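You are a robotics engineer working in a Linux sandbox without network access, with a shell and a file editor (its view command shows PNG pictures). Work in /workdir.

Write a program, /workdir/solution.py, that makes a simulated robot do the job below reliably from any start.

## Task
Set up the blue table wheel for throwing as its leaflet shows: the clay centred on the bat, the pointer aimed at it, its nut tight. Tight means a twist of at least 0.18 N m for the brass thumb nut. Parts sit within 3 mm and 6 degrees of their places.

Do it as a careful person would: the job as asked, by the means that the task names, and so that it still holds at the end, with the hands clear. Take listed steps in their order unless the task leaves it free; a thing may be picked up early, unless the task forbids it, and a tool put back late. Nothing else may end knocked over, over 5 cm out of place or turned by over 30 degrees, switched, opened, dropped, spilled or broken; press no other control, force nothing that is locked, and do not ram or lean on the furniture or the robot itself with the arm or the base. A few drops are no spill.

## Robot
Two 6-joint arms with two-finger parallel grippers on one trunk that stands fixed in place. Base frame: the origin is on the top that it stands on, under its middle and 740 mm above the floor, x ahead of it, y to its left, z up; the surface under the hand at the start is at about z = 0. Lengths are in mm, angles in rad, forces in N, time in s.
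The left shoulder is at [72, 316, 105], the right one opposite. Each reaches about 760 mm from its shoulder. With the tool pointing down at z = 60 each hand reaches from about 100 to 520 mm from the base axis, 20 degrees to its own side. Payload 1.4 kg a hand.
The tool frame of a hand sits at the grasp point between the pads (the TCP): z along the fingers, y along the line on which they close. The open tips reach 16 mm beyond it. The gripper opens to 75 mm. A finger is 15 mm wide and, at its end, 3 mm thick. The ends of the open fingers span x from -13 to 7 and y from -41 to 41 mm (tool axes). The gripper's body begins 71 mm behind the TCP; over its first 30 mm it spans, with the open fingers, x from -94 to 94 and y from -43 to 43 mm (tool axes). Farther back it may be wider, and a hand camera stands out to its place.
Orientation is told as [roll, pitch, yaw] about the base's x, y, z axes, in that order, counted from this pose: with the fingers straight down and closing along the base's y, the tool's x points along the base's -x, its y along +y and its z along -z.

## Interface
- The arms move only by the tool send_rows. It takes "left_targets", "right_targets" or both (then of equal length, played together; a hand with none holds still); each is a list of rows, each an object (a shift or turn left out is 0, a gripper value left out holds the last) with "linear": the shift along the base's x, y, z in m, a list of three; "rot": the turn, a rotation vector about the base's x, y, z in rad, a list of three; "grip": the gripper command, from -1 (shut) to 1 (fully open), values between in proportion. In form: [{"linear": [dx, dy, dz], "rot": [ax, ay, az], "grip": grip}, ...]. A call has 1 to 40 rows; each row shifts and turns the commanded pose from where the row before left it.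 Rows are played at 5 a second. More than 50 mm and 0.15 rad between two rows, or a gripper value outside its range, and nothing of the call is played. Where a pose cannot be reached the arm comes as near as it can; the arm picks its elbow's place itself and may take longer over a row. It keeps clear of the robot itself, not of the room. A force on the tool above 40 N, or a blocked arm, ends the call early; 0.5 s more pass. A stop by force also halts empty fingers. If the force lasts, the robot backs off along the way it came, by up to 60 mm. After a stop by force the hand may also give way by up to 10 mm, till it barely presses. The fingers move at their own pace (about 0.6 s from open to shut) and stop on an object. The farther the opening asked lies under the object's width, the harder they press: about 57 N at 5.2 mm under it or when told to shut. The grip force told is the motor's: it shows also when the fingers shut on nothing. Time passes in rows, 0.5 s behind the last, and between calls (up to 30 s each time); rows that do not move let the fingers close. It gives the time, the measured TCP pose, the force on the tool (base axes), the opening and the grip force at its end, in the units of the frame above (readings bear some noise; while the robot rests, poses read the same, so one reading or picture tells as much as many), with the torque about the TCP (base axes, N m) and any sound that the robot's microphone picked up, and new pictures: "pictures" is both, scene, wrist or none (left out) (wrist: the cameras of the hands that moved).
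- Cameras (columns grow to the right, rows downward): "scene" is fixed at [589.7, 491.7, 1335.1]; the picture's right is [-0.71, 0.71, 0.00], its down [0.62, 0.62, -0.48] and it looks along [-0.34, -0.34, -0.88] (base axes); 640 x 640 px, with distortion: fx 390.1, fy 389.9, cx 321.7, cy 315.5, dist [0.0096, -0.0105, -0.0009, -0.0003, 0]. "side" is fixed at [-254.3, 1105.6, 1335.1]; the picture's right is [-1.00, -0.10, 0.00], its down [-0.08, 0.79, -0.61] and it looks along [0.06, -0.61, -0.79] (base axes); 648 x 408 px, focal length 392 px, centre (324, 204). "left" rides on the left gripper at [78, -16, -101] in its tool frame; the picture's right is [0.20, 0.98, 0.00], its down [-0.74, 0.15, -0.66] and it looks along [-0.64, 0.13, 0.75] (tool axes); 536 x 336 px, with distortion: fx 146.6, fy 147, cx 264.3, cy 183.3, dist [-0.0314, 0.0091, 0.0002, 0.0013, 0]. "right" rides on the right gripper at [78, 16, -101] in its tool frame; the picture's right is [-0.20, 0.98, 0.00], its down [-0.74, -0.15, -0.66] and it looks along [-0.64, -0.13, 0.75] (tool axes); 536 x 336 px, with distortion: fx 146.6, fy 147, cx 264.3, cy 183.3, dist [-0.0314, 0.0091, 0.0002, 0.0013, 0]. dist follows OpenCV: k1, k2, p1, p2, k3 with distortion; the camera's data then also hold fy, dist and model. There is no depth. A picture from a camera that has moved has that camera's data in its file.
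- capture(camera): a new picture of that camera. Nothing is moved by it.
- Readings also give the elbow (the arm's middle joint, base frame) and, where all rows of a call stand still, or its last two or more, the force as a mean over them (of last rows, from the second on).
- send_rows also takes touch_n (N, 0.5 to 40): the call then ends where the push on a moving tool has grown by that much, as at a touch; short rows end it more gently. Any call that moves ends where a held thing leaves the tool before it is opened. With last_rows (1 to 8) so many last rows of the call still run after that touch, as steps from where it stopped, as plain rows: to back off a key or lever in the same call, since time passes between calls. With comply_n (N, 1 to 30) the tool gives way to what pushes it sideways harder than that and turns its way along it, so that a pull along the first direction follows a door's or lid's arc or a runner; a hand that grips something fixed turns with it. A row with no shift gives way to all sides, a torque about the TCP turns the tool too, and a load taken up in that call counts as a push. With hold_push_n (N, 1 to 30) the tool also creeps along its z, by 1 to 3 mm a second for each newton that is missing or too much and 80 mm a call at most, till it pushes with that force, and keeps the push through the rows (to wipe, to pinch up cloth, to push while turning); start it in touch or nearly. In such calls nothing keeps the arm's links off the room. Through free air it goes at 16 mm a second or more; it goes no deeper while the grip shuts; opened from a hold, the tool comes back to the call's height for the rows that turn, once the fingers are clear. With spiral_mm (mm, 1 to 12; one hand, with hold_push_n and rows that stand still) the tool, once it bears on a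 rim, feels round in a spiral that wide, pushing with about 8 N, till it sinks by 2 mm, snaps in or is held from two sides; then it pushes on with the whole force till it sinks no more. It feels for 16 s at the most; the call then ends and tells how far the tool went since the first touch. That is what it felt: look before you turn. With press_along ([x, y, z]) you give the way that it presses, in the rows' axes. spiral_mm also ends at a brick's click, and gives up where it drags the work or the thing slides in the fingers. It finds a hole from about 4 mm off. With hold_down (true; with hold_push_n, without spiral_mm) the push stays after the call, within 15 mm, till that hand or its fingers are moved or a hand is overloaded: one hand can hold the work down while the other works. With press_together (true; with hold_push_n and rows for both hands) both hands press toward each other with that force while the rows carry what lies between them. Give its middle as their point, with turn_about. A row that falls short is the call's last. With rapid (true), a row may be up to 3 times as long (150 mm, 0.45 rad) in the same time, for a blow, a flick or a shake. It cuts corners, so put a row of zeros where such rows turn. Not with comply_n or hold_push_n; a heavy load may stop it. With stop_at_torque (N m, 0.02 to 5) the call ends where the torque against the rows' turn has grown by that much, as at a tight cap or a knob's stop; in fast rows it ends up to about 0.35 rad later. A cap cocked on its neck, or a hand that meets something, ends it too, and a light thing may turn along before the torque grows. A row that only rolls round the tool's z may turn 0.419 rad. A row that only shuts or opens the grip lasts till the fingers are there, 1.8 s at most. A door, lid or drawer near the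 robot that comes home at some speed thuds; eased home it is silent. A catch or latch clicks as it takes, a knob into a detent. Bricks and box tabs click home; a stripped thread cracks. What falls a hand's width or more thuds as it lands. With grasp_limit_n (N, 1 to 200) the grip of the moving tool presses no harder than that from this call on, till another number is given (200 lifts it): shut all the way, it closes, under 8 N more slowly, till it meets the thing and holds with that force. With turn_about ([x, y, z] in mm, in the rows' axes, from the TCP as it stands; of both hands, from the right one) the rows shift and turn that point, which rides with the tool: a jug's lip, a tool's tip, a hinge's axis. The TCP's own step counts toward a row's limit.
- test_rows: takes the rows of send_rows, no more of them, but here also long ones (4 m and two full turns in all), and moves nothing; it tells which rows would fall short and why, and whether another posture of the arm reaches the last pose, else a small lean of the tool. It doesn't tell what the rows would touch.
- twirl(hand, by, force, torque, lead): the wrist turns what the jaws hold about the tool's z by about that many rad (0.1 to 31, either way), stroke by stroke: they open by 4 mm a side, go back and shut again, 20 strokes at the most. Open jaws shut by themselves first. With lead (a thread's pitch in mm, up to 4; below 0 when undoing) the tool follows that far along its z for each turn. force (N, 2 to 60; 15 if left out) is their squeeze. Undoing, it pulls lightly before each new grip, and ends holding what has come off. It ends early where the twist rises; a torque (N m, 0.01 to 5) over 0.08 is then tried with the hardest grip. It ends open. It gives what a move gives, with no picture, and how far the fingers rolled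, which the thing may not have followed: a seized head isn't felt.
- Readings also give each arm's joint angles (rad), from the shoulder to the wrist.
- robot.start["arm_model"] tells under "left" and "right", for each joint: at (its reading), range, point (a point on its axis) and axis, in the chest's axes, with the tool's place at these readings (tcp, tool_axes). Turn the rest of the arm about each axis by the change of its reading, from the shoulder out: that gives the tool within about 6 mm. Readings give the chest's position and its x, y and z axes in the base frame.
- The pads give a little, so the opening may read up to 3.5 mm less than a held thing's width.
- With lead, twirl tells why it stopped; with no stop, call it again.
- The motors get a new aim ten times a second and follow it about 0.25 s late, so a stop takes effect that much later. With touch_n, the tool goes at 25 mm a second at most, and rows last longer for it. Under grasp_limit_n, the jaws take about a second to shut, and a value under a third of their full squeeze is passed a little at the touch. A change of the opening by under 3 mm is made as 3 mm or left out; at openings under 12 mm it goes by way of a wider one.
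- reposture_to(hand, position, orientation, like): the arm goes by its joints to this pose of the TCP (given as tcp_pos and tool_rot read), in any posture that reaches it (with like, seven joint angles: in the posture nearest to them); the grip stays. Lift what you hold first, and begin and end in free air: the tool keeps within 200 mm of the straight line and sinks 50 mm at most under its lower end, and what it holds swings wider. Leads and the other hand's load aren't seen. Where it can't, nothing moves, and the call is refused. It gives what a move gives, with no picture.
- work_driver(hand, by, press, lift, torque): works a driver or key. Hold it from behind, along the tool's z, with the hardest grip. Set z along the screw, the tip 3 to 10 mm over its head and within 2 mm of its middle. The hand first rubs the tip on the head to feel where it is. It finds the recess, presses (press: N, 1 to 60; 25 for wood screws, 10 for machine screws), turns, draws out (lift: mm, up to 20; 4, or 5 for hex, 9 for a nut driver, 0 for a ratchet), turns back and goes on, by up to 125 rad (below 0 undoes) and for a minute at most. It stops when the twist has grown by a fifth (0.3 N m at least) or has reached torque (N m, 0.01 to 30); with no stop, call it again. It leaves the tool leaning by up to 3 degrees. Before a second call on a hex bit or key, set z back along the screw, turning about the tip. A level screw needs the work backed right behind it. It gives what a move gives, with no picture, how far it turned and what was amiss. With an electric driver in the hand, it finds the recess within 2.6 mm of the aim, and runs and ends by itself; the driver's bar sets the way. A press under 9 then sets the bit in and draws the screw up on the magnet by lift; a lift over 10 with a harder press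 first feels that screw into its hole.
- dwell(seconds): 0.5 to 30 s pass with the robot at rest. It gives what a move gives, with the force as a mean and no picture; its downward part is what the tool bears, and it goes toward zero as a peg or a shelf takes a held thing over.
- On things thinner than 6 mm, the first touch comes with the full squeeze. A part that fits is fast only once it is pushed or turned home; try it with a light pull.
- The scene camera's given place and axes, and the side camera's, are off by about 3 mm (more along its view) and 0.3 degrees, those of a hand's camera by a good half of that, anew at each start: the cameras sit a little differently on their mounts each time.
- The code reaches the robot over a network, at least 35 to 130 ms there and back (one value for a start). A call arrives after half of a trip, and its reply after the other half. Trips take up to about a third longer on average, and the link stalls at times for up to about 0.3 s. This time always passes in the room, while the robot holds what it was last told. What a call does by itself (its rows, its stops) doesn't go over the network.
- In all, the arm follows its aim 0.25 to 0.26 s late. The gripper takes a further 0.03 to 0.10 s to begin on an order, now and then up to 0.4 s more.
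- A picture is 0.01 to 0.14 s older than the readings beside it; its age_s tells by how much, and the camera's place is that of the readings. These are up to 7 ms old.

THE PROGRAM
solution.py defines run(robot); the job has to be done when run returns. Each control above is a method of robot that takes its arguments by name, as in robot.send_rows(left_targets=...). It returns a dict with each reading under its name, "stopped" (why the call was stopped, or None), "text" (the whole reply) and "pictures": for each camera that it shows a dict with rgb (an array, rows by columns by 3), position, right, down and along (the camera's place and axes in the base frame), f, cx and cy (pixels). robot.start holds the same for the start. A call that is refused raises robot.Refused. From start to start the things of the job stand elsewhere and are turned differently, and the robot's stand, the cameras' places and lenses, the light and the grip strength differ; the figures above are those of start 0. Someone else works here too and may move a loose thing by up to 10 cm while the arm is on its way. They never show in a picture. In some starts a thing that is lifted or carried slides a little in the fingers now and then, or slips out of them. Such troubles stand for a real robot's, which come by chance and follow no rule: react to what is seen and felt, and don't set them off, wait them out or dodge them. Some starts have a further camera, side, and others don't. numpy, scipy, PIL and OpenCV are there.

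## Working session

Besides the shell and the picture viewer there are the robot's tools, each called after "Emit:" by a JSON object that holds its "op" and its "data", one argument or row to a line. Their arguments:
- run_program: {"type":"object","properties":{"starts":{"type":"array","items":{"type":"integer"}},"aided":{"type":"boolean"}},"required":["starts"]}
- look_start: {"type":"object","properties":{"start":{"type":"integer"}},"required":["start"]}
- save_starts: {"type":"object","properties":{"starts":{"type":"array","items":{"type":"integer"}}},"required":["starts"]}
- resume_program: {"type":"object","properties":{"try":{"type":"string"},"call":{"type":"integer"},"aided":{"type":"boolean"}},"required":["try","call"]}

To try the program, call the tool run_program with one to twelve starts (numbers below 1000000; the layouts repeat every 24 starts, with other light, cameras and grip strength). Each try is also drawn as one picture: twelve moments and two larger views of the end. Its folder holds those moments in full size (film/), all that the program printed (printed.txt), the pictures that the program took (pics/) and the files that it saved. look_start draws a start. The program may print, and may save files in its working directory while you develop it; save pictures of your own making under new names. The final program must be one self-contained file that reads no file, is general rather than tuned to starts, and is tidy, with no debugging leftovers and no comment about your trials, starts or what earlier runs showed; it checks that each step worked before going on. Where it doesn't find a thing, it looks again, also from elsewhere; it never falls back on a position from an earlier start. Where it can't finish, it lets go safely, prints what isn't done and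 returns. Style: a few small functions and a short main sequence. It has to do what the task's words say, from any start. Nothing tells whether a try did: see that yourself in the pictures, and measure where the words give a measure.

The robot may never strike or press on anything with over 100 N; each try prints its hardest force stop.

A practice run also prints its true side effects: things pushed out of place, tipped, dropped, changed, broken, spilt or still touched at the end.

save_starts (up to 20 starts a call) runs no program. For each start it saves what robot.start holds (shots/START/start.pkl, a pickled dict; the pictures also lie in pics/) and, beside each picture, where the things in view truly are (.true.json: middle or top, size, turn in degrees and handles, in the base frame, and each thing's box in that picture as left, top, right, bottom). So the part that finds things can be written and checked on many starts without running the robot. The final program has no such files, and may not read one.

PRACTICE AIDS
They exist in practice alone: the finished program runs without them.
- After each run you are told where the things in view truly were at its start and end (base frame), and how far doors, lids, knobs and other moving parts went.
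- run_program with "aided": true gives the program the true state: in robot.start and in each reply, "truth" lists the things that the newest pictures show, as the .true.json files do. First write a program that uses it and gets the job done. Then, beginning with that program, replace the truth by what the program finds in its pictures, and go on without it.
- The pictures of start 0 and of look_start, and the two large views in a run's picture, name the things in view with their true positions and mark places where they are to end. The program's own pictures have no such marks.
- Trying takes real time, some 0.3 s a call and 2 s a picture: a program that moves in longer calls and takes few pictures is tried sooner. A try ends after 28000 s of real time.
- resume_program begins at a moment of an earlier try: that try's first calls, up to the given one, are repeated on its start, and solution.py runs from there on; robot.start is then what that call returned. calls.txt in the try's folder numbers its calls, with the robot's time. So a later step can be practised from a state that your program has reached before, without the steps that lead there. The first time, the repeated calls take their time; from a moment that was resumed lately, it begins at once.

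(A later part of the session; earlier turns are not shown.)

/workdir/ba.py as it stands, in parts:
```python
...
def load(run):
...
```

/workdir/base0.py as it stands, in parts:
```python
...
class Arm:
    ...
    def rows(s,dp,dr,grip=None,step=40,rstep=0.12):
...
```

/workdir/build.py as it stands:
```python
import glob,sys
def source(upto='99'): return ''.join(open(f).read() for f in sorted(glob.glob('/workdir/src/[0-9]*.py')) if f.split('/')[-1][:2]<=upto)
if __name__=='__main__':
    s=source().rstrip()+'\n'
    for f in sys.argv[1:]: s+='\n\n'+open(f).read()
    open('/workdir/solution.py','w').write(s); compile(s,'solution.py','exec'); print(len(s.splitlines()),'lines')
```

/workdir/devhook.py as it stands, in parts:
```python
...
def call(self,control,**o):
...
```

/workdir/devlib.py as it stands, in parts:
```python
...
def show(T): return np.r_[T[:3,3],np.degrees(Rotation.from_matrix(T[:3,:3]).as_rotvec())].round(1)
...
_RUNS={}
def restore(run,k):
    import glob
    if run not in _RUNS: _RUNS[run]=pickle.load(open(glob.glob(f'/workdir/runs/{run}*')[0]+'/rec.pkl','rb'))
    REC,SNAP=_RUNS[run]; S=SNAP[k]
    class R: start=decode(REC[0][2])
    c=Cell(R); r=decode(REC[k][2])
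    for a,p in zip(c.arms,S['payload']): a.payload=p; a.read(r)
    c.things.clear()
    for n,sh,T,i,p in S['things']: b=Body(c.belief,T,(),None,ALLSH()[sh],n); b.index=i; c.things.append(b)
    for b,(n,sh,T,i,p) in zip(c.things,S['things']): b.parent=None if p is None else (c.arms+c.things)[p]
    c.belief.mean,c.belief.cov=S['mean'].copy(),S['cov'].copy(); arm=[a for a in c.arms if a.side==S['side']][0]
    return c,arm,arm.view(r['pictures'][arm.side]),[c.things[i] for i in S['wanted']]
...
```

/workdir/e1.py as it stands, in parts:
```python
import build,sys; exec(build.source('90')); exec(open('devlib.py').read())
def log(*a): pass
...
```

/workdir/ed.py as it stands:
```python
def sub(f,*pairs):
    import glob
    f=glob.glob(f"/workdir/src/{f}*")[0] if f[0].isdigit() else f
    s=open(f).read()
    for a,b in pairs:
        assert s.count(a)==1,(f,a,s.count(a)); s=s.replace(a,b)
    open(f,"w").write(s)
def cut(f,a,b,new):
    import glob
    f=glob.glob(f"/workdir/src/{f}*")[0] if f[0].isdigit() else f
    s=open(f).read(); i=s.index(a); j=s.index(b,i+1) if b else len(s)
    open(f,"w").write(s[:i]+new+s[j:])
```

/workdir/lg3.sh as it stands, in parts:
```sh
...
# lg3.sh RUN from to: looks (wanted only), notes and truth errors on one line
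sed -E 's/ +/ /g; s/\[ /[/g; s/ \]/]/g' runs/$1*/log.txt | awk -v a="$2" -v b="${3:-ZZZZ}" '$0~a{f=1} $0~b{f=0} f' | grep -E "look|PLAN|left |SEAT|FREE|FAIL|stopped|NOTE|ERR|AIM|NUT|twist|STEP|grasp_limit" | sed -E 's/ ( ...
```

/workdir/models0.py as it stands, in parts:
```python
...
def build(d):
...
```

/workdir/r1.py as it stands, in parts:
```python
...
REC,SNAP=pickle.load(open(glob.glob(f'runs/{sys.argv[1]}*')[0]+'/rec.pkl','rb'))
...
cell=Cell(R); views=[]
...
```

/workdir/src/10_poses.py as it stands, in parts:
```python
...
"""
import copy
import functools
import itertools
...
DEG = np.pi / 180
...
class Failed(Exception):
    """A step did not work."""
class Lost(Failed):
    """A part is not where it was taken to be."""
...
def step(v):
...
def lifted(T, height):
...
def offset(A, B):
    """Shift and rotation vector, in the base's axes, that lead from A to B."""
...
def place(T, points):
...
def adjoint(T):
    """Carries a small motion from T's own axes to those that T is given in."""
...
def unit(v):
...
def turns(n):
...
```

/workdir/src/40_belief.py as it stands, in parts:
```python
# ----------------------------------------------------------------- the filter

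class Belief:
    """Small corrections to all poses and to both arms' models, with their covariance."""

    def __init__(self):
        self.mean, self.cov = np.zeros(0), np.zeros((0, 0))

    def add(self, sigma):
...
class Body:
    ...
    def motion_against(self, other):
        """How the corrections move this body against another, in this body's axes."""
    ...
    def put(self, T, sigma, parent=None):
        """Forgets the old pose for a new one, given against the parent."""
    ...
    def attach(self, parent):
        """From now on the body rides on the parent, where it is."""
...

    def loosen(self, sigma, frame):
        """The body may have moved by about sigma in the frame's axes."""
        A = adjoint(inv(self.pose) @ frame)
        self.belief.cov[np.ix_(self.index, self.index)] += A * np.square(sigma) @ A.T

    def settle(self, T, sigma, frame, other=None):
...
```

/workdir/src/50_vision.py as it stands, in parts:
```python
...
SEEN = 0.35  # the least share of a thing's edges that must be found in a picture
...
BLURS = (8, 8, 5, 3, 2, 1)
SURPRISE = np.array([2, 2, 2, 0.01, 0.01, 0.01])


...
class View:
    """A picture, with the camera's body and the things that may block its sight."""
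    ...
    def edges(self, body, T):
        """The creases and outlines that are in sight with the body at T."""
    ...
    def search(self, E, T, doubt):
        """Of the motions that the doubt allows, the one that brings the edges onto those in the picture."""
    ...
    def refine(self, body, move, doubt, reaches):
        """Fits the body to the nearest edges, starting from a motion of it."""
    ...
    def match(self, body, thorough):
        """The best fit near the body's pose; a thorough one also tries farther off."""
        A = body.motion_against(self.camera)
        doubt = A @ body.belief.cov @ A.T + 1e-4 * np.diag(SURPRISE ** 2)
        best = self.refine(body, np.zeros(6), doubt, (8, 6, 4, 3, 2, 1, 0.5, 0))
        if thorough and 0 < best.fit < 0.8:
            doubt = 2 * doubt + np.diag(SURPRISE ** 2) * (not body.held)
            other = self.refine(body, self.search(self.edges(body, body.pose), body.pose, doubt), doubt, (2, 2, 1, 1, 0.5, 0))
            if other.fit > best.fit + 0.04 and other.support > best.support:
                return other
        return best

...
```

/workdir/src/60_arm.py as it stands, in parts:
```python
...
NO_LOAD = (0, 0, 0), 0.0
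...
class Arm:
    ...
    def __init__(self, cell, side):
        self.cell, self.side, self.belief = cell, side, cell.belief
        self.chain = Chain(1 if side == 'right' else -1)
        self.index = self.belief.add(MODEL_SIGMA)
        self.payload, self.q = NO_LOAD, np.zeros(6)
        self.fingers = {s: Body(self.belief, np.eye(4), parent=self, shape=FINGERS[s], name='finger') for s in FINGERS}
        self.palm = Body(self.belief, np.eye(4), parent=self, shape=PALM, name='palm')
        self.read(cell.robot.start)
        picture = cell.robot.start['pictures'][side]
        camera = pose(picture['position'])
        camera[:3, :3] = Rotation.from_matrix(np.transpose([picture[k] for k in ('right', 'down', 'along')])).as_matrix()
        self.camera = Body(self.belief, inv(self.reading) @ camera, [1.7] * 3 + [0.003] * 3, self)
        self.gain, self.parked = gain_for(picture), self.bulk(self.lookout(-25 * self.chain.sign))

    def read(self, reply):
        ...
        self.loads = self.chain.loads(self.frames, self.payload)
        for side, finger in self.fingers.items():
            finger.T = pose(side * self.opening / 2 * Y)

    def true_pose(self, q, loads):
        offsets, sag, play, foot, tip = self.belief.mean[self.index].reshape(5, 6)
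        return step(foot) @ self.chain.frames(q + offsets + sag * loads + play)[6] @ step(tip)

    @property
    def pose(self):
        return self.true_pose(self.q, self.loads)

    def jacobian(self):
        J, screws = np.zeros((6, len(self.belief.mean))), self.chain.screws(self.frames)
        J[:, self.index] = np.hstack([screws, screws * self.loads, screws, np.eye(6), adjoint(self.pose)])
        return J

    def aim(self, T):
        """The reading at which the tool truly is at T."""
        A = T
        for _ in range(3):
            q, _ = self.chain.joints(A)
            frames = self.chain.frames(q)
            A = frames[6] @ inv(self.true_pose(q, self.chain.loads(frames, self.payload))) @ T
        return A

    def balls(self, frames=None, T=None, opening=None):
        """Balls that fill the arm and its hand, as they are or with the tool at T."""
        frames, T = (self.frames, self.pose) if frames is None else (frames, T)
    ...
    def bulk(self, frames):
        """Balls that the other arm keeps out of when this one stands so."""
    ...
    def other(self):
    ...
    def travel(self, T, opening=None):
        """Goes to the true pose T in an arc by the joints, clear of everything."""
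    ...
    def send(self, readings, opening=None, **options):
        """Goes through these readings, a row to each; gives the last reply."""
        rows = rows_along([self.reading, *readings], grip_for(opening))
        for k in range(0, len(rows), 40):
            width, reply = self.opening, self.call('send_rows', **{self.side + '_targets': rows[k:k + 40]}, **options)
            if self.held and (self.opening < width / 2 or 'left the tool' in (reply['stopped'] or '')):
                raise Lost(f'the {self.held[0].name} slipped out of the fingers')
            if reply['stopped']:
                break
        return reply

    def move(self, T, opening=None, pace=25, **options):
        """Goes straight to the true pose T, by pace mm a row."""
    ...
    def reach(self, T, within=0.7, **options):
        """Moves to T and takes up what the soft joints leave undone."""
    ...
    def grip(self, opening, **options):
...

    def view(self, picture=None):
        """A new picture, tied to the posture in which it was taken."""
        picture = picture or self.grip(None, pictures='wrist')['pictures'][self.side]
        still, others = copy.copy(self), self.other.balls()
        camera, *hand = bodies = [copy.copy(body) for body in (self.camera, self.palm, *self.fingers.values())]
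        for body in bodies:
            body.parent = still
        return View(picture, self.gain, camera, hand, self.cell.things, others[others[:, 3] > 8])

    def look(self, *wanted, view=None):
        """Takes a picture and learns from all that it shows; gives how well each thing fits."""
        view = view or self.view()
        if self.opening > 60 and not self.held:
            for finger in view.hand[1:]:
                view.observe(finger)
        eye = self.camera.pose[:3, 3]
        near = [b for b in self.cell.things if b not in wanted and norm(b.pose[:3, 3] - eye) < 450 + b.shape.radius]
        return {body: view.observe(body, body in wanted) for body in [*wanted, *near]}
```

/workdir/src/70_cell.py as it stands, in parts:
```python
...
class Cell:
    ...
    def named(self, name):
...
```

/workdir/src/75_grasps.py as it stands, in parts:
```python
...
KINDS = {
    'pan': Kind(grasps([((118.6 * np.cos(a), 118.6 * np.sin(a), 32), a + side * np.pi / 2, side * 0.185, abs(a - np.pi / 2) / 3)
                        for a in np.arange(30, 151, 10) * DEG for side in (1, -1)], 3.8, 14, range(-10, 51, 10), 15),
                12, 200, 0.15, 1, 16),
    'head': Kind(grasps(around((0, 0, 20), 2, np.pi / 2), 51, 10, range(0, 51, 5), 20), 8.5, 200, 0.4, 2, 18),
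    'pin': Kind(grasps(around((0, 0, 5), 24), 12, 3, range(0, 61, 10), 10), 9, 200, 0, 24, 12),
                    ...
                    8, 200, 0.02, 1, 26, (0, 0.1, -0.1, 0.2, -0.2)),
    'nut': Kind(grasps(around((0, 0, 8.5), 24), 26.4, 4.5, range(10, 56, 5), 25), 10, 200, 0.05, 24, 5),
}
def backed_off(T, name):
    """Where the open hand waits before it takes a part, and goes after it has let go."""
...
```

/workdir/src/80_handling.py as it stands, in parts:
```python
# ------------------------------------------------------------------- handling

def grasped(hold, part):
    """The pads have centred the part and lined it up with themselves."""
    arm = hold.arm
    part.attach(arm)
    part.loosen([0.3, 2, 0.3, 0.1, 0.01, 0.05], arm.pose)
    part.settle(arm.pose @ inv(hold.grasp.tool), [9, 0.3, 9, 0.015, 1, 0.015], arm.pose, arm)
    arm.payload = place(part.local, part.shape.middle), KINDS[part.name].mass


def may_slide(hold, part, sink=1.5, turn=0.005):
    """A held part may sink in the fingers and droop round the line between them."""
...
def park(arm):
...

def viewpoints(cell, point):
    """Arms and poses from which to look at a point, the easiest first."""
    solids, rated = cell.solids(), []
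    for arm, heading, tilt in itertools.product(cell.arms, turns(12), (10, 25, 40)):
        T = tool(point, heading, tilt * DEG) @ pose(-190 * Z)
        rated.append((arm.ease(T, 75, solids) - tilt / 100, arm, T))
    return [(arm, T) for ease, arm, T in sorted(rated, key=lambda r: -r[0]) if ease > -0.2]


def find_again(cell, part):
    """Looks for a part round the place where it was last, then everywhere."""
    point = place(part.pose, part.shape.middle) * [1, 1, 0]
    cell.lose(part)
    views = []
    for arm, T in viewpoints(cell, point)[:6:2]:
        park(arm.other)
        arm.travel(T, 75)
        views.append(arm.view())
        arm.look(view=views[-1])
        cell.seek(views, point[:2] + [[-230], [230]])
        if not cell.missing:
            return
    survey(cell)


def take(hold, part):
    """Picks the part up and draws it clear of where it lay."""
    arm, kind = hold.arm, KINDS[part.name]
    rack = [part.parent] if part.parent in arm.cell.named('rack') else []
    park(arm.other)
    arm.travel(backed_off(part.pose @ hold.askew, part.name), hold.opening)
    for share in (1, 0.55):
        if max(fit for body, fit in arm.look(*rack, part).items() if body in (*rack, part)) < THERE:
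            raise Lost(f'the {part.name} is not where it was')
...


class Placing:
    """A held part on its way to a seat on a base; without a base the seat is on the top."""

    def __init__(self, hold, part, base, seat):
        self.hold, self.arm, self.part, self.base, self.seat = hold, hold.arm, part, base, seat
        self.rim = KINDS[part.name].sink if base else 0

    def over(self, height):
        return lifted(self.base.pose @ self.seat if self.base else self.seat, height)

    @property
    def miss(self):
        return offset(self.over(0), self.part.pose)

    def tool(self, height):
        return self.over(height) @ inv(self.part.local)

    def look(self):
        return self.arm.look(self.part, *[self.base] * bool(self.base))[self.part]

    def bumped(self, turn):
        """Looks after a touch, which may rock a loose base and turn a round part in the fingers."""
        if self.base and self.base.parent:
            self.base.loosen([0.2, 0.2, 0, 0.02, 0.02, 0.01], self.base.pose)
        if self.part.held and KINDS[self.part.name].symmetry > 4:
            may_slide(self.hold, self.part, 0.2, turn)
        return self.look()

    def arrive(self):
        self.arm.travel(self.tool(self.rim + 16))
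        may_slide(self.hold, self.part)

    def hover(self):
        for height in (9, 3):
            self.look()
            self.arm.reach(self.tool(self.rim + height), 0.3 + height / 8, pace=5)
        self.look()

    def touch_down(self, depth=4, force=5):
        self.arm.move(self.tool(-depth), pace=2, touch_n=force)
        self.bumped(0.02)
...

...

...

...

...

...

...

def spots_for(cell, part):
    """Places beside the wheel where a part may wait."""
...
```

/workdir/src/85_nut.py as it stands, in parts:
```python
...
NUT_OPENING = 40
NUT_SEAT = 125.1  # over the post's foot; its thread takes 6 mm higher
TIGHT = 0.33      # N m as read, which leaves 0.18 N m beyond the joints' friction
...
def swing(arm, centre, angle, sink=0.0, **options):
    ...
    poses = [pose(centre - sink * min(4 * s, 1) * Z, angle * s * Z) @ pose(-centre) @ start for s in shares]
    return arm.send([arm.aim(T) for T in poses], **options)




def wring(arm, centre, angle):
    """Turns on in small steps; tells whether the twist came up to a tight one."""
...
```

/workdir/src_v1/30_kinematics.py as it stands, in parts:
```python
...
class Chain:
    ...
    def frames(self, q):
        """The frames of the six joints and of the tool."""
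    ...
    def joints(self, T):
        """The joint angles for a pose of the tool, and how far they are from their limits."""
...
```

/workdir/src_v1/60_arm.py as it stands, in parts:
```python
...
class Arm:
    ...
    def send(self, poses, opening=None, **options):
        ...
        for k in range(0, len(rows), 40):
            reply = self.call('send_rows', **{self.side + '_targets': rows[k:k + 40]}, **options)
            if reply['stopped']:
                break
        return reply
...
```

View /workdir/v/l.png

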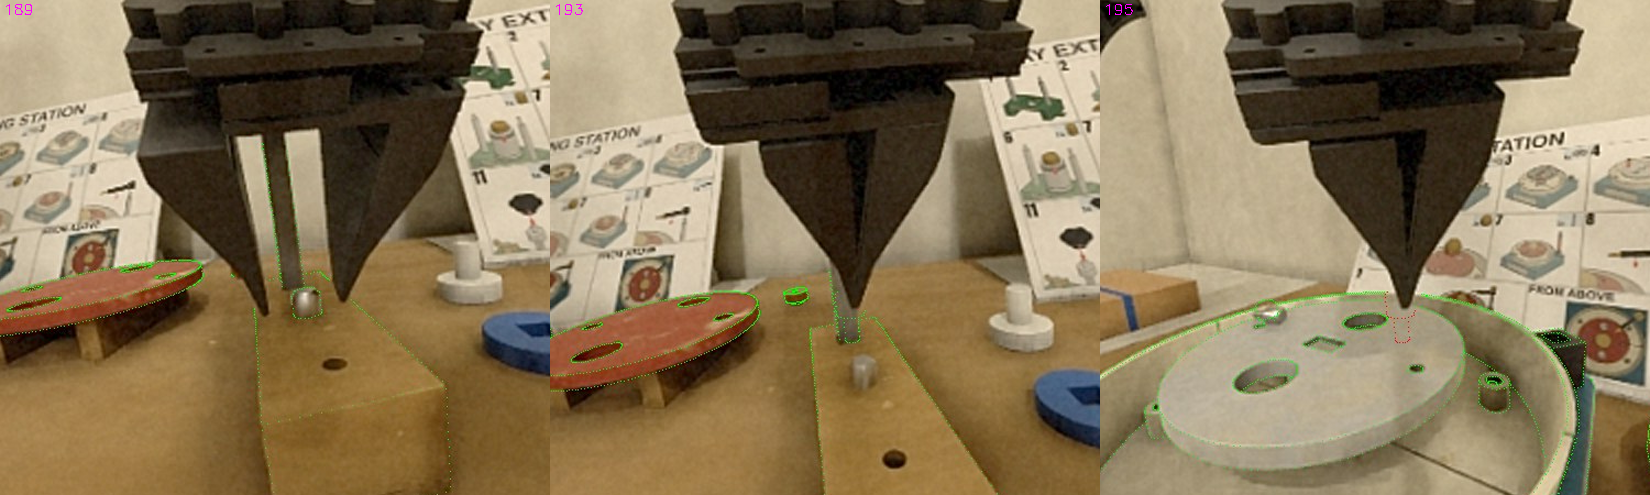

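```bash
cd /workdir && for d in runs/025* runs/027*; do echo "$d: $(sed -E 's/ +/ /g; s/\[ /[/g; s/ \]/]/g' $d/log.txt | grep -oE "[A-Z]+\*:[0-9.!]+\([^)]*\)" | python -c "
import sys,re,numpy as np
for l in sys.stdin:
    m=re.match(r'(\w+)\*:([\d.]+)(!\d+)?\(\[(.*)\](.*)\)',l); d=np.linalg.norm([float(x) for x in m[4].split()]); a=float(m[5])
    if (m[3] and m[1]!='PAN') or (d>3 and m[1] not in('PAN',)) or a>5 or d>6: print(m[1],m[2],m[3] or '','%.1fmm %.0f°;'%(d,a),end=' ')
")"; done; for d in runs/025* runs/027*; do echo "$d: $(grep -oE "[A-Z]+\*:0\.[0-4][0-9]" $d/log.txt | tr '\n' ' ' | cut -c1-150)"; done
```

```text
runs/025_start50: PAN 0.91 !5 7.3mm 3°; 
runs/025_start51: PAN 0.84 !6 10.5mm 5°; 
runs/025_start52: PAN 0.86 !6 10.0mm 5°; 
runs/025_start53: PAN 0.91 !5 8.8mm 4°; BAT 0.75  4.4mm 3°; BALL 0.63  3.8mm 1°; 
runs/025_start54: PAN 0.91 !5 7.8mm 3°; 
runs/025_start57: PAN 0.87 !5 9.0mm 4°; BAT 0.84 !5 4.9mm 4°; POIN 0.74  3.1mm 1°; 
runs/027_start39: POIN 0.77  4.2mm 1°; 
runs/027_start48: 
runs/027_start50: PAN 0.91 !5 8.3mm 4°; BAT 0.71 !5 5.5mm 4°; 
runs/027_start51: PAN 0.84 !6 9.5mm 4°; 
runs/027_start52: PAN 0.85 !6 8.8mm 4°; 
runs/027_start57: PAN 0.86 !5 8.3mm 4°; NUT 0.78  1.7mm 8°; 
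runs/025_start50: 
runs/025_start51: PIN*:0.00 PIN*:0.48 
runs/025_start52: PIN*:0.38 
runs/025_start53: PIN*:0.38 PIN*:0.49 NUT*:0.48 NUT*:0.47 
runs/025_start54: PIN*:0.39 PIN*:0.48 NUT*:0.46 
runs/025_start57: 
runs/027_start39: BALL*:0.44 BALL*:0.45 BALL*:0.47 
runs/027_start48: 
runs/027_start50: PIN*:0.49 PIN*:0.48 PIN*:0.49 PIN*:0.40 
runs/027_start51: PIN*:0.00 
runs/027_start52: PIN*:0.48 
runs/027_start57: 
```

```bash
cd /workdir && cat > e2.py <<'EOF'
import build,sys; exec(build.source('90')); exec(open('devlib.py').read())
def log(*a): pass
import collections
rng=np.random.default_rng(1); res=collections.defaultdict(list)
def wide(view,b,arm):
    A=b.motion_against(view.camera); doubt=A@b.belief.cov@A.T+1e-4*np.diag(SURPRISE**2)
    best=view.refine(b,np.zeros(6),doubt,(8,6,4,3,2,1,.5,0))
    S=adjoint(inv(b.pose)@arm.pose@pose((0,0,8))); d2=2*doubt+S*np.square([2,.1,2,.005,.1,.005])@S.T
    E=view.edges(b,b.pose)
    if len(E)<6: return best,best
    return best,view.refine(b,view.search(E,b.pose,d2),d2,(2,2,1,1,.5,0))
for run in sys.argv[1:]:
    import glob; REC,SNAP=pickle.load(open(glob.glob(f'runs/{run}*')[0]+'/rec.pkl','rb')); _RUNS[run]=REC,SNAP
    for k in sorted(SNAP):
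        if not SNAP[k]['wanted']: continue
        c,arm,view,w=restore(run,k); b=w[0]
        if not b.held: continue
        arm.look(*w,view=view); best,o=wide(view,b,arm); T0=b.pose; L=b.T.copy()
        res[b.name,'false'].append(o.fit-best.fit if o.support>best.support else -1)
        mid=place(T0,b.shape.middle)
        F=inv(b.pose)@arm.pose@pose((0,0,8)); v=rng.normal(size=6)*[2,0,2,0,.1,0]
        b.T=b.T@F@step(v)@inv(F); d0=norm(place(b.pose,b.shape.points)-place(T0,b.shape.points),axis=1).max()
        best,o=wide(view,b,arm); e=lambda m: norm(place(m.pose,b.shape.points)-place(T0,b.shape.points),axis=1).max()
        res[b.name,'slide'].append((d0,e(best),e(o),o.fit-best.fit,best.fit))
for (n,kind),v in sorted(res.items()):
    v=np.array(v)
    if kind=='false': print(n,len(v),'false gains >.04,.08,.12,.16:',[(v>t).sum() for t in(.04,.08,.12,.16)])
    else: print('    slid',np.median(v[:,:3],0),'gain quartiles',np.percentile(v[:,3],[25,50,75]),'plain fit',np.percentile(v[:,4],[25,50,75]))
EOF
(python e2.py 025_start53 027_start50 > /tmp/a.txt &  python e2.py 027_start39 027_start51 > /tmp/b.txt; wait); cat /tmp/a.txt /tmp/b.txt
```

```text
ball 10 false gains >.04,.08,.12,.16: [np.int64(1), np.int64(0), np.int64(0), np.int64(0)]
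    slid [4.61 4.45 3.13] gain quartiles [-0.02  0.09  0.14] plain fit [0.5  0.59 0.64]
bat 15 false gains >.04,.08,.12,.16: [np.int64(0), np.int64(0), np.int64(0), np.int64(0)]
    slid [9.89 9.41 0.42] gain quartiles [0.35 0.45 0.5 ] plain fit [0.26 0.28 0.41]
head 10 false gains >.04,.08,.12,.16: [np.int64(0), np.int64(0), np.int64(0), np.int64(0)]
    slid [6.98 6.85 0.1 ] gain quartiles [0.3  0.45 0.53] plain fit [0.38 0.43 0.56]
nut 45 false gains >.04,.08,.12,.16: [np.int64(9), np.int64(4), np.int64(3), np.int64(1)]
    slid [3.62 3.54 2.53] gain quartiles [0.09 0.21 0.26] plain fit [0.39 0.46 0.55]
pan 21 false gains >.04,.08,.12,.16: [np.int64(0), np.int64(0), np.int64(0), np.int64(0)]
    slid [9.72 9.77 0.46] gain quartiles [0.39 0.44 0.48] plain fit [0.4  0.43 0.53]
pin 20 false gains >.04,.08,.12,.16: [np.int64(8), np.int64(4), np.int64(4), np.int64(3)]
    slid [3.16 3.12 2.32] gain quartiles [0.06 0.19 0.32] plain fit [0.3  0.42 0.59]
pointer 24 false gains >.04,.08,.12,.16: [np.int64(1), np.int64(0), np.int64(0), np.int64(0)]
    slid [7.23 7.36 1.45] gain quartiles [0.18 0.35 0.41] plain fit [0.36 0.41 0.57]
post 41 false gains >.04,.08,.12,.16: [np.int64(1), np.int64(0), np.int64(0), np.int64(0)]
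    slid [6.18 6.18 1.68] gain quartiles [0.05 0.12 0.22] plain fit [0.53 0.64 0.69]
ball 10 false gains >.04,.08,.12,.16: [np.int64(5), np.int64(4), np.int64(1), np.int64(0)]
    slid [4.83 4.97 2.27] gain quartiles [-0.08  0.08  0.18] plain fit [0.51 0.64 0.73]
bat 10 false gains >.04,.08,.12,.16: [np.int64(0), np.int64(0), np.int64(0), np.int64(0)]
    slid [8.55 8.76 0.32] gain quartiles [0.42 0.52 0.55] plain fit [0.25 0.29 0.38]
head 10 false gains >.04,.08,.12,.16: [np.int64(0), np.int64(0), np.int64(0), np.int64(0)]
    slid [7.37 6.95 0.27] gain quartiles [0.29 0.45 0.55] plain fit [0.28 0.43 0.58]
nut 11 false gains >.04,.08,.12,.16: [np.int64(0), np.int64(0), np.int64(0), np.int64(0)]
    slid [2.71 2.7  1.16] gain quartiles [0.15 0.24 0.49] plain fit [0.23 0.53 0.62]
pan 20 false gains >.04,.08,.12,.16: [np.int64(0), np.int64(0), np.int64(0), np.int64(0)]
    slid [9.55 9.5  0.53] gain quartiles [0.19 0.42 0.46] plain fit [0.36 0.42 0.6 ]
pin 21 false gains >.04,.08,.12,.16: [np.int64(10), np.int64(5), np.int64(1), np.int64(1)]
    slid [3.22 3.16 2.24] gain quartiles [0.01 0.14 0.2 ] plain fit [0.42 0.52 0.55]
pointer 18 false gains >.04,.08,.12,.16: [np.int64(0), np.int64(0), np.int64(0), np.int64(0)]
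    slid [6.44 6.38 1.46] gain quartiles [0.09 0.24 0.35] plain fit [0.4  0.43 0.56]
post 24 false gains >.04,.08,.12,.16: [np.int64(1), np.int64(1), np.int64(1), np.int64(0)]
    slid [7.71 7.81 1.89] gain quartiles [0.09 0.15 0.21] plain fit [0.62 0.66 0.73]
```

```bash
cd /workdir && cp -r src src_v2 && cat > /tmp/p.py <<'EOF'
from ed import *
sub('40',('''    def loosen(self, sigma, frame):
        """The body may have moved by about sigma in the frame's axes."""
        A = adjoint(inv(self.pose) @ frame)
        self.belief.cov[np.ix_(self.index, self.index)] += A * np.square(sigma) @ A.T
''','''    @property
    def slack(self):
        """How far the body may have moved unnoticed, and the frame in whose axes that is told."""
        return (SLIDE, self.parent.pose @ pose(8 * Z)) if self.held else (SURPRISE, self.pose)

    def spread(self, sigma, frame):
        A = adjoint(inv(self.pose) @ frame)
        return A * np.square(sigma) @ A.T

    def loosen(self, sigma, frame):
        """The body may have moved by about sigma in the frame's axes."""
        self.belief.cov[np.ix_(self.index, self.index)] += self.spread(sigma, frame)
'''),('''# ----------------------------------------------------------------- the filter

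''','''# ----------------------------------------------------------------- the filter

SURPRISE = np.array([2, 2, 2, 0.01, 0.01, 0.01])
SLIDE = np.array([2, 0.1, 2, 0.005, 0.1, 0.005])
TURNED = np.array([0, 0, 0, 0, 0, 0.08])


'''))
sub('50',('''SURPRISE = np.array([2, 2, 2, 0.01, 0.01, 0.01])
''',''),
('''        if thorough and 0 < best.fit < 0.8:
            doubt = 2 * doubt + np.diag(SURPRISE ** 2) * (not body.held)
''','''        if thorough and 0 < best.fit < 0.85:
            doubt = 2 * doubt + body.spread(*body.slack)
'''),
('''            if other.fit > best.fit + 0.04 and other.support > best.support:
                return other
''','''            if other.support > best.support and other.fit > best.fit + (0.15 if body.held else 0.04):
                if body.parent and other.fit > best.fit + 0.15:
                    body.loosen(*body.slack)
                return other
'''))
sub('60',('''    def view(self, picture=None):
        """A new picture, tied to the posture in which it was taken."""
        picture = picture or self.grip(None, pictures='wrist')['pictures'][self.side]
        still, others = copy.copy(self), self.other.balls()
        camera, *hand = bodies = [copy.copy(body) for body in (self.camera, self.palm, *self.fingers.values())]
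        for body in bodies:
            body.parent = still
        return View(picture, self.gain, camera, hand, self.cell.things, others[others[:, 3] > 8])
''','''    def frozen(self):
        """The camera, the palm and the fingers, tied to the present posture."""
        still, bodies = copy.copy(self), [copy.copy(body) for body in (self.camera, self.palm, *self.fingers.values())]
        for body in bodies:
            body.parent = still
        return bodies

    def view(self, picture=None):
        picture = picture or self.grip(None, pictures='wrist')['pictures'][self.side]
        (camera, *hand), others = self.frozen(), self.other.balls()
        return View(picture, self.gain, camera, hand + self.other.frozen()[2:], self.cell.things, others[others[:, 3] > 8])
'''),('view.hand[1:]:','view.hand[1:3]:'))
cut('80','def viewpoints','def find_again','''def viewpoints(arms, point, distance, tilts, obstacles=()):
    """(ease, arm, pose) for the ways to look at a point, the easiest first."""
    solids = arms[0].cell.solids() + list(obstacles)
    poses = [tool(point, heading, tilt * DEG) @ pose((-40, 0, -distance)) for heading in turns(24) for tilt in tilts]
    rated = [(arm.ease(T, 75, solids), arm, T) for arm in arms for T in poses]
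    return sorted([way for way in rated if way[0] > 0.2], key=lambda way: -way[0])


''')
sub('80',("for arm, T in viewpoints(cell, point)[:6:2]:","for _, arm, T in viewpoints(cell.arms, point, 170, (10, 25))[:9:3]:"),
('''    for share in (1, 0.55):
        if max''','''    part.loosen(TURNED * (not rack), part.pose)
    for share in (1, 0.55):
        if max'''))
cut('80','class Placing','def spots_for','''class Placing:
    """A held part on its way to a seat on a base; without a base the seat is on the top."""

    def __init__(self, hold, part, base, seat):
        self.hold, self.arm, self.part, self.base, self.seat = hold, hold.arm, part, base, seat
        self.rim, self.watchers = KINDS[part.name].sink if base else 0, []

    def over(self, height):
        return lifted(self.base.pose @ self.seat if self.base else self.seat, height)

    @property
    def miss(self):
        return offset(self.over(0), self.part.pose)

    def tool(self, height):
        return self.over(height) @ inv(self.part.local)

    def look(self):
        both = self.part, *[self.base] * bool(self.base)
        fit = self.arm.look(*both)[self.part]
        for arm in self.watchers:
            arm.look(*both[::-1])
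        return fit

    def bumped(self, turn):
        """Looks after a touch, which may rock a loose base and turn a round part in the fingers."""
        if self.base and self.base.parent:
            self.base.loosen([0.2, 0.2, 0, 0.02, 0.02, 0.01], self.base.pose)
        if self.part.held and KINDS[self.part.name].symmetry > 4:
            may_slide(self.hold, self.part, 0.2, turn)
        return self.look()

    def arrive(self):
        self.arm.travel(self.tool(self.rim + 16))
        may_slide(self.hold, self.part)

    def watch(self):
        """One camera tells distance poorly, so the free hand comes to look from the side."""
        point, chain, helper = self.over(self.rim)[:3, 3], self.arm.chain, self.arm.other
        taken = [self.arm.bulk(chain.frames(chain.joints(self.tool(height))[0])) for height in (0, self.rim + 16)]
        sight = unit((point - self.arm.camera.pose[:3, 3]) * [1, 1, 0])
        ways = [(min(ease, 0.7) - abs(unit(T[:3, 2] * [1, 1, 0]) @ sight) - distance / 300, T) for distance in (100, 140, 190)
                for ease, _, T in viewpoints([helper], point, distance, (40, 55), taken)]
        for _, T in sorted(ways, key=lambda way: -way[0])[:3]:
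            with contextlib.suppress(Failed):
                helper.travel(T, 75)
                helper.look(*helper.cell.named('wheel'))
                log('   watch', round(_, 2), show(T))
                self.watchers = [helper]
                return

    def hover(self):
        for height in (10, 4):
            self.look()
            self.arm.reach(self.tool(self.rim + height), 0.2 + height / 8, pace=5)
        self.bumped(0)

    def touch_down(self, depth=4, force=5):
        self.arm.move(self.tool(-depth), pace=2, touch_n=force)
        self.bumped(0.02)
        log('   left', self.miss[:3])

    def feel(self):
        self.arm.send([self.arm.reading] * 3, hold_push_n=8, spiral_mm=3, press_along=[0, 0, -1])
        self.bumped(0.06)
        log('   left after spiral', self.miss[:3])

    def is_under(self, height, within=5):
        return self.miss[2] < height and norm(self.miss[:2]) < within

    def lower(self):
        """Goes down from touch to touch and feels round where the part bears on a ledge; tells whether it got home."""
        ledge = self.rim
        for force in (5, 7, 9, 11):
            self.touch_down(force=force)
            if not self.is_under(max(ledge - 1.5, HOME)) and self.is_under(np.inf, 2.5):
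                self.feel()
            if self.is_under(HOME) or not self.is_under(ledge - 1.5):
                break
            ledge = self.miss[2]
            self.arm.move(self.tool(ledge + 1))
        return self.is_under(HOME)

    def insert(self):
        for attempt in range(6):
            if not self.watchers and (attempt or self.part.name in ('post', 'pointer', 'nut')):
                self.watch()
            self.hover()
            if self.lower():
                return park(self.arm.other)
            self.arm.move(lifted(self.arm.pose, self.rim + 12 - self.miss[2]), pace=4)
            if attempt % 2:
                self.part.loosen(*self.part.slack)
                self.part.loosen(TURNED, self.part.pose)
            self.bumped(0.01)
        raise Failed(f'the {self.part.name} does not go into its place')

    def stand(self):
        self.hover()
        self.touch_down(0.5, 3)

    def let_go(self):
        arm, part, self.watchers = self.arm, self.part, []
        log('   SEAT', self.miss * [1, 1, 1, 57, 57, 57])
        part.attach(self.base)
        arm.payload = NO_LOAD
        arm.grip(self.hold.opening)
        arm.move(backed_off(arm.pose, part.name), pace=10)
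        part.put(self.seat, [1.5, 1.5, 1, 0.02, 0.02, 0.03], self.base)
        fit = self.bumped(0)
        log('   FREE', self.miss * [1, 1, 1, 57, 57, 57])
        if fit < SEEN:
            raise Lost(f'the {part.name} is not where it was put')


''')
sub('80',('''# ------------------------------------------------------------------- handling

''','''# ------------------------------------------------------------------- handling

HOME = 2.3  # a part that is this near the bottom of its seat is in


'''))
sub('75',("10, 200, 0.05, 24, 5),","10, 200, 0.05, 24, 4.5),"))
sub('85',("NUT_SEAT = 125.1","NUT_SEAT = 125.5"),("    return arm.send([arm.aim(T) for T in poses], **options)\n\n\n\n\n","    return arm.send([arm.aim(T) for T in poses], **options)\n\n\n"))
sub('10',("import copy\n","import contextlib\nimport copy\n"))
EOF
python /tmp/p.py && sed -i 's/PLAN|left |/PLAN|watch|left |/' lg3.sh && python build.py devhook.py && cat t7.py | head -40
```

```text
1561 lines
import build,sys; exec(build.source('90')); exec(open('devlib.py').read())
def log(*a): pass
def desc(T):
    z=T[:3,2]; y=T[:3,1]; h=np.degrees(np.arctan2(-y[0],y[1])); return f'h{h:.0f}t{np.degrees(np.arctan2(z@[np.cos(h*DEG),np.sin(h*DEG),0],-z[2])):.0f}'
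def world(n):
    class R: start=pickle.load(open(f'shots/{n}/start.pkl','rb'))
    cell=Cell(R)
    for k,T in layout_truth(n):
        for b in [b for b in cell.missing if b.name==k][:1]: b.put(T,[1]*6); cell.enter(b)
    return cell
def fake_install(cell,part,base,seat):
    global out
    out+=f' |{part.name[:4]}'
    for leg in range(3):
        m,hold,spot=Planner(cell,part).plan(like(base.pose@seat,part.name),spots_for(cell,part))
        if not hold: out+=' NONE'; break
        out+=f' {hold.arm.side[0]}{m:.2f}'
        if spot is None: break
        out+=f' via{spot[:2,3].round()}'.replace('. ',',').replace('.]',']'); part.put(spot,[1]*6)
    part.put(seat,[1]*6,base)
def fake_tighten(cell,nut,post):
    global out
    a,t,H=stroke_room(cell,nut); out+=f' |{a.side[0]} t{t/DEG:.0f} {(H[0]-H[-1])/DEG:.0f}'
def fake_aim(cell,pointer,post,seat):
    global out
    P=Planner(cell,pointer); h=P.sift([h._replace(opening=42) for h in P.holds() if h.grasp.point[0]>50],[post.parent.pose@seat],0); out+=f' |aim {h[0].arm.side[0]}{h[0].merit:.2f}' if h else ' NONE'
if __name__=='__main__':
    install,tighten,aim_pointer=fake_install,fake_tighten,fake_aim
    for n in map(int,sys.argv[1:]) if sys.argv[1:] else range(24):
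        cell=world(n); out=f'{n} wy{cell.named("wheel")[0].pose[1,3]:.0f}'
        if cell.missing: print(n,'no truth for',[b.name for b in cell.missing]); continue
        for f in leaflet(cell).values(): f()
        print(out,flush=True)
```

```bash
cd /workdir && cat > /tmp/p.py <<'EOF'
from ed import *
sub('60',("""            width, reply = self.opening, self.call('send_rows', **{self.side + '_targets': rows[k:k + 40]}, **options)
            if self.held and (self.opening < width / 2 or 'left the tool' in (reply['stopped'] or '')):
""","""            reply = self.call('send_rows', **{self.side + '_targets': rows[k:k + 40]}, **options)
            if self.held and (self.opening < self.hold.grasp.width / 2 or 'left the tool' in (reply['stopped'] or '')):
"""),("self.payload, self.q = NO_LOAD, np.zeros(6)","self.hold, self.payload, self.q = None, NO_LOAD, np.zeros(6)"))
sub('80',("    arm.payload = place(part.local, part.shape.middle), KINDS[part.name].mass","    arm.hold, arm.payload = hold, (place(part.local, part.shape.middle), KINDS[part.name].mass)"))
EOF
python /tmp/p.py && python build.py devhook.py
```

```text
1561 lines
```

Emit:
{"op": "run_program", "data": {
  "starts": [50,48,58,59],
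  "aided": true
}}

```text
start 50: the program ran to its end; ended at 248 s after 150 calls; force stops 0; side effects: none; picture: runs/028_start50/film.png
truly, at the start (base frame, mm): splash pan half middle [326.0, 354.0, 20.0], turned -1.0 degrees; splash pan half middle [376.0, 508.0, 20.0], turned 0.0 degrees; aluminium head middle [251.0, -102.0, 10.0], turned -82.0 degrees; small red bat middle [496.0, -98.0, 33.0], turned -89.0 degrees; stiff clay ball middle [274.0, -276.0, 22.0], turned -61.0 degrees; bat pin middle [363.0, -255.0, 29.0], turned -83.0 degrees; bat pin middle [408.0, -249.0, 29.0], turned -83.0 degrees; gauge post middle [458.0, -243.0, 72.0], turned -83.0 degrees; gauge pointer middle [493.0, 351.0, 8.0], turned -90.0 degrees; brass thumb nut middle [552.0, -217.0, 7.0], turned -70.0 degrees; pin rack middle [413.0, -249.0, 15.0], turned -83.0 degrees; blue bar die middle [416.0, -370.0, 5.0], turned -90.0 degrees; red strap die middle [338.0, -370.0, 5.0], turned -90.0 degrees; white piston middle [495.0, -370.0, 19.0], turned -90.0 degrees; banded barrel middle [360.0, -460.0, 37.0], turned -90.0 degrees; table wheel middle [380.0, 130.0, 56.0], turned -90.0 degrees
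truly, at the end (base frame, mm): splash pan half middle [319.0, 129.0, 86.0], turned 90.0 degrees; splash pan half middle [441.0, 130.0, 86.0], turned -90.0 degrees; aluminium head middle [380.0, 130.0, 104.0], turned -91.0 degrees; small red bat middle [496.0, -98.0, 33.0], turned -89.0 degrees; stiff clay ball middle [274.0, -276.0, 22.0], turned -61.0 degrees; bat pin middle [381.0, 188.0, 113.0], turned -59.0 degrees; bat pin middle [379.0, 73.0, 113.0], turned -77.0 degrees; gauge post middle [457.0, -243.0, 72.0], turned -83.0 degrees; brass thumb nut middle [552.0, -217.0, 7.0], turned -70.0 degrees; table wheel middle [380.0, 130.0, 56.0], turned -90.0 degrees; bat rest middle [496.0, -98.0, 14.0], turned -89.0 degrees; leaflet middle [691.0, 110.0, 133.0], turned -90.0 degrees; pin rack middle [413.0, -248.0, 15.0], turned -83.0 degrees; strapped bundle middle [300.0, 810.0, 30.0], turned 3.0 degrees
Stopped: neither hand can take the pin to its place. Not done: second pin, bat, clay, post, pointer, nut, tightening the nut, aiming the pointer.

start 48: the program ran to its end; ended at 189 s after 130 calls; force stops 0; side effects: tw pan0 is still touched; picture: runs/028_start48/film.png
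truly, at the start (base frame, mm): splash pan half middle [353.0, 448.0, 20.0], turned 0.0 degrees; splash pan half middle [371.0, 597.0, 20.0], turned -5.0 degrees; aluminium head middle [253.0, -2.0, 10.0], turned -90.0 degrees; small red bat middle [487.0, 1.0, 33.0], turned -95.0 degrees; stiff clay ball middle [177.0, -139.0, 22.0], turned -86.0 degrees; bat pin middle [353.0, -144.0, 29.0], turned -92.0 degrees; bat pin middle [398.0, -146.0, 29.0], turned -92.0 degrees; gauge post middle [448.0, -148.0, 72.0], turned -92.0 degrees; gauge pointer middle [557.0, 488.0, 8.0], turned -95.0 degrees; brass thumb nut middle [407.0, -208.0, 7.0], turned -108.0 degrees; banded barrel middle [360.0, -360.0, 37.0], turned -90.0 degrees; blue bar die middle [416.0, -270.0, 5.0], turned -90.0 degrees; red strap die middle [338.0, -270.0, 5.0], turned -90.0 degrees; clay slug middle [475.0, -355.0, 24.0], turned -90.0 degrees; white piston middle [495.0, -270.0, 19.0], turned -90.0 degrees; pin rack middle [403.0, -146.0, 15.0], turned -92.0 degrees
truly, at the end (base frame, mm): splash pan half middle [320.0, 228.0, 111.0], turned 93.0 degrees; splash pan half middle [371.0, 597.0, 20.0], turned -5.0 degrees; aluminium head middle [253.0, -2.0, 10.0], turned -90.0 degrees; small red bat middle [487.0, 1.0, 33.0], turned -95.0 degrees; stiff clay ball middle [177.0, -139.0, 22.0], turned -86.0 degrees; gauge post middle [448.0, -148.0, 72.0], turned -92.0 degrees; gauge pointer middle [557.0, 488.0, 8.0], turned -95.0 degrees; brass thumb nut middle [407.0, -208.0, 7.0], turned -108.0 degrees; table wheel middle [380.0, 230.0, 56.0], turned -90.0 degrees; pin rack middle [403.0, -146.0, 15.0], turned -92.0 degrees; leaflet middle [687.0, 230.0, 133.0], turned -90.0 degrees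; blue bar die middle [416.0, -270.0, 5.0], turned -90.0 degrees; red strap die middle [338.0, -270.0, 5.0], turned -90.0 degrees; white piston middle [495.0, -270.0, 19.0], turned -90.0 degrees; yellow coil die middle [260.0, -270.0, 5.0], turned -90.0 degrees
Stopped: the pan does not go into its place. Not done: first pan half, second pan half, head, first pin, second pin, bat, clay, post, pointer, nut, tightening the nut, aiming the pointer.

start 58: the program ran to its end; ended at 886 s after 550 calls; force stops 0; side effects: none; picture: runs/028_start58/film.png
truly, at the start (base frame, mm): splash pan half middle [311.0, 441.0, 20.0], turned 4.0 degrees; splash pan half middle [343.0, 593.0, 20.0], turned 3.0 degrees; aluminium head middle [261.0, 6.0, 10.0], turned -90.0 degrees; small red bat middle [486.0, 9.0, 33.0], turned -90.0 degrees; stiff clay ball middle [232.0, -165.0, 22.0], turned -87.0 degrees; bat pin middle [356.0, -148.0, 29.0], turned -103.0 degrees; bat pin middle [400.0, -158.0, 29.0], turned -103.0 degrees; gauge post middle [448.0, -169.0, 72.0], turned -103.0 degrees; gauge pointer middle [487.0, 434.0, 8.0], turned -68.0 degrees; brass thumb nut middle [526.0, -176.0, 7.0], turned -117.0 degrees; banded barrel middle [360.0, -360.0, 37.0], turned -90.0 degrees; blue bar die middle [416.0, -270.0, 5.0], turned -90.0 degrees; red strap die middle [338.0, -270.0, 5.0], turned -90.0 degrees; clay slug middle [475.0, -355.0, 24.0], turned -90.0 degrees; white piston middle [495.0, -270.0, 19.0], turned -90.0 degrees; pin rack middle [405.0, -159.0, 15.0], turned -103.0 degrees
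truly, at the end (base frame, mm): splash pan half middle [319.0, 229.0, 86.0], turned 90.0 degrees; splash pan half middle [441.0, 231.0, 86.0], turned -89.0 degrees; aluminium head middle [380.0, 230.0, 104.0], turned -88.0 degrees; small red bat middle [381.0, 229.0, 119.0], turned -89.0 degrees; stiff clay ball middle [382.0, 228.0, 145.0], turned -93.0 degrees; bat pin middle [379.0, 288.0, 113.0], turned -87.0 degrees; bat pin middle [382.0, 172.0, 113.0], turned -90.0 degrees; gauge post middle [482.0, 129.0, 134.0], turned -45.0 degrees; gauge pointer middle [450.0, 160.0, 183.0], turned -45.0 degrees; brass thumb nut middle [481.0, 129.0, 198.0], turned -62.0 degrees; banded barrel middle [360.0, -360.0, 37.0], turned -90.0 degrees; die ring middle [265.0, -360.0, 7.0], turned -90.0 degrees; clay slug middle [475.0, -355.0, 24.0], turned -90.0 degrees; red strap die middle [338.0, -270.0, 5.0], turned -90.0 degrees; table wheel middle [380.0, 230.0, 56.0], turned -90.0 degrees; yellow coil die middle [260.0, -270.0, 5.0], turned -90.0 degrees

start 59: the program ran to its end; ended at 851 s after 531 calls; force stops 0; side effects: tw nut is still touched; picture: runs/028_start59/film.png
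truly, at the start (base frame, mm): splash pan half middle [332.0, 439.0, 20.0], turned 2.0 degrees; splash pan half middle [370.0, 592.0, 20.0], turned -5.0 degrees; aluminium head middle [317.0, -14.0, 10.0], turned -89.0 degrees; small red bat middle [494.0, 3.0, 33.0], turned -90.0 degrees; stiff clay ball middle [274.0, -164.0, 22.0], turned -65.0 degrees; bat pin middle [353.0, -145.0, 29.0], turned -99.0 degrees; bat pin middle [398.0, -152.0, 29.0], turned -99.0 degrees; gauge post middle [447.0, -160.0, 72.0], turned -99.0 degrees; gauge pointer middle [509.0, 434.0, 8.0], turned -113.0 degrees; brass thumb nut middle [575.0, -156.0, 7.0], turned -67.0 degrees; banded barrel middle [360.0, -360.0, 37.0], turned -90.0 degrees; blue bar die middle [416.0, -270.0, 5.0], turned -90.0 degrees; red strap die middle [338.0, -270.0, 5.0], turned -90.0 degrees; clay slug middle [475.0, -355.0, 24.0], turned -90.0 degrees; white piston middle [495.0, -270.0, 19.0], turned -90.0 degrees; pin rack middle [403.0, -153.0, 15.0], turned -99.0 degrees
truly, at the end (base frame, mm): splash pan half middle [319.0, 229.0, 86.0], turned 90.0 degrees; splash pan half middle [441.0, 231.0, 86.0], turned -90.0 degrees; aluminium head middle [380.0, 230.0, 104.0], turned -90.0 degrees; small red bat middle [380.0, 230.0, 119.0], turned -90.0 degrees; stiff clay ball middle [380.0, 228.0, 145.0], turned -24.0 degrees; gauge post middle [483.0, 129.0, 134.0], turned -45.0 degrees; gauge pointer middle [453.0, 162.0, 180.0], turned -45.0 degrees; brass thumb nut middle [488.0, 130.0, 210.0], turned -178.0 degrees; table wheel middle [380.0, 230.0, 56.0], turned -90.0 degrees; banded barrel middle [360.0, -360.0, 37.0], turned -90.0 degrees; bat rest middle [494.0, 3.0, 14.0], turned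 -90.0 degrees; leaflet middle [687.0, 230.0, 133.0], turned -90.0 degrees; die ring middle [265.0, -360.0, 7.0], turned -90.0 degrees; clay slug middle [475.0, -355.0, 24.0], turned -90.0 degrees; red strap die middle [338.0, -270.0, 5.0], turned -90.0 degrees; yellow coil die middle [260.0, -270.0, 5.0], turned -90.0 degrees
Stopped: the nut does not go into its place. Not done: nut, tightening the nut, aiming the pointer.
```

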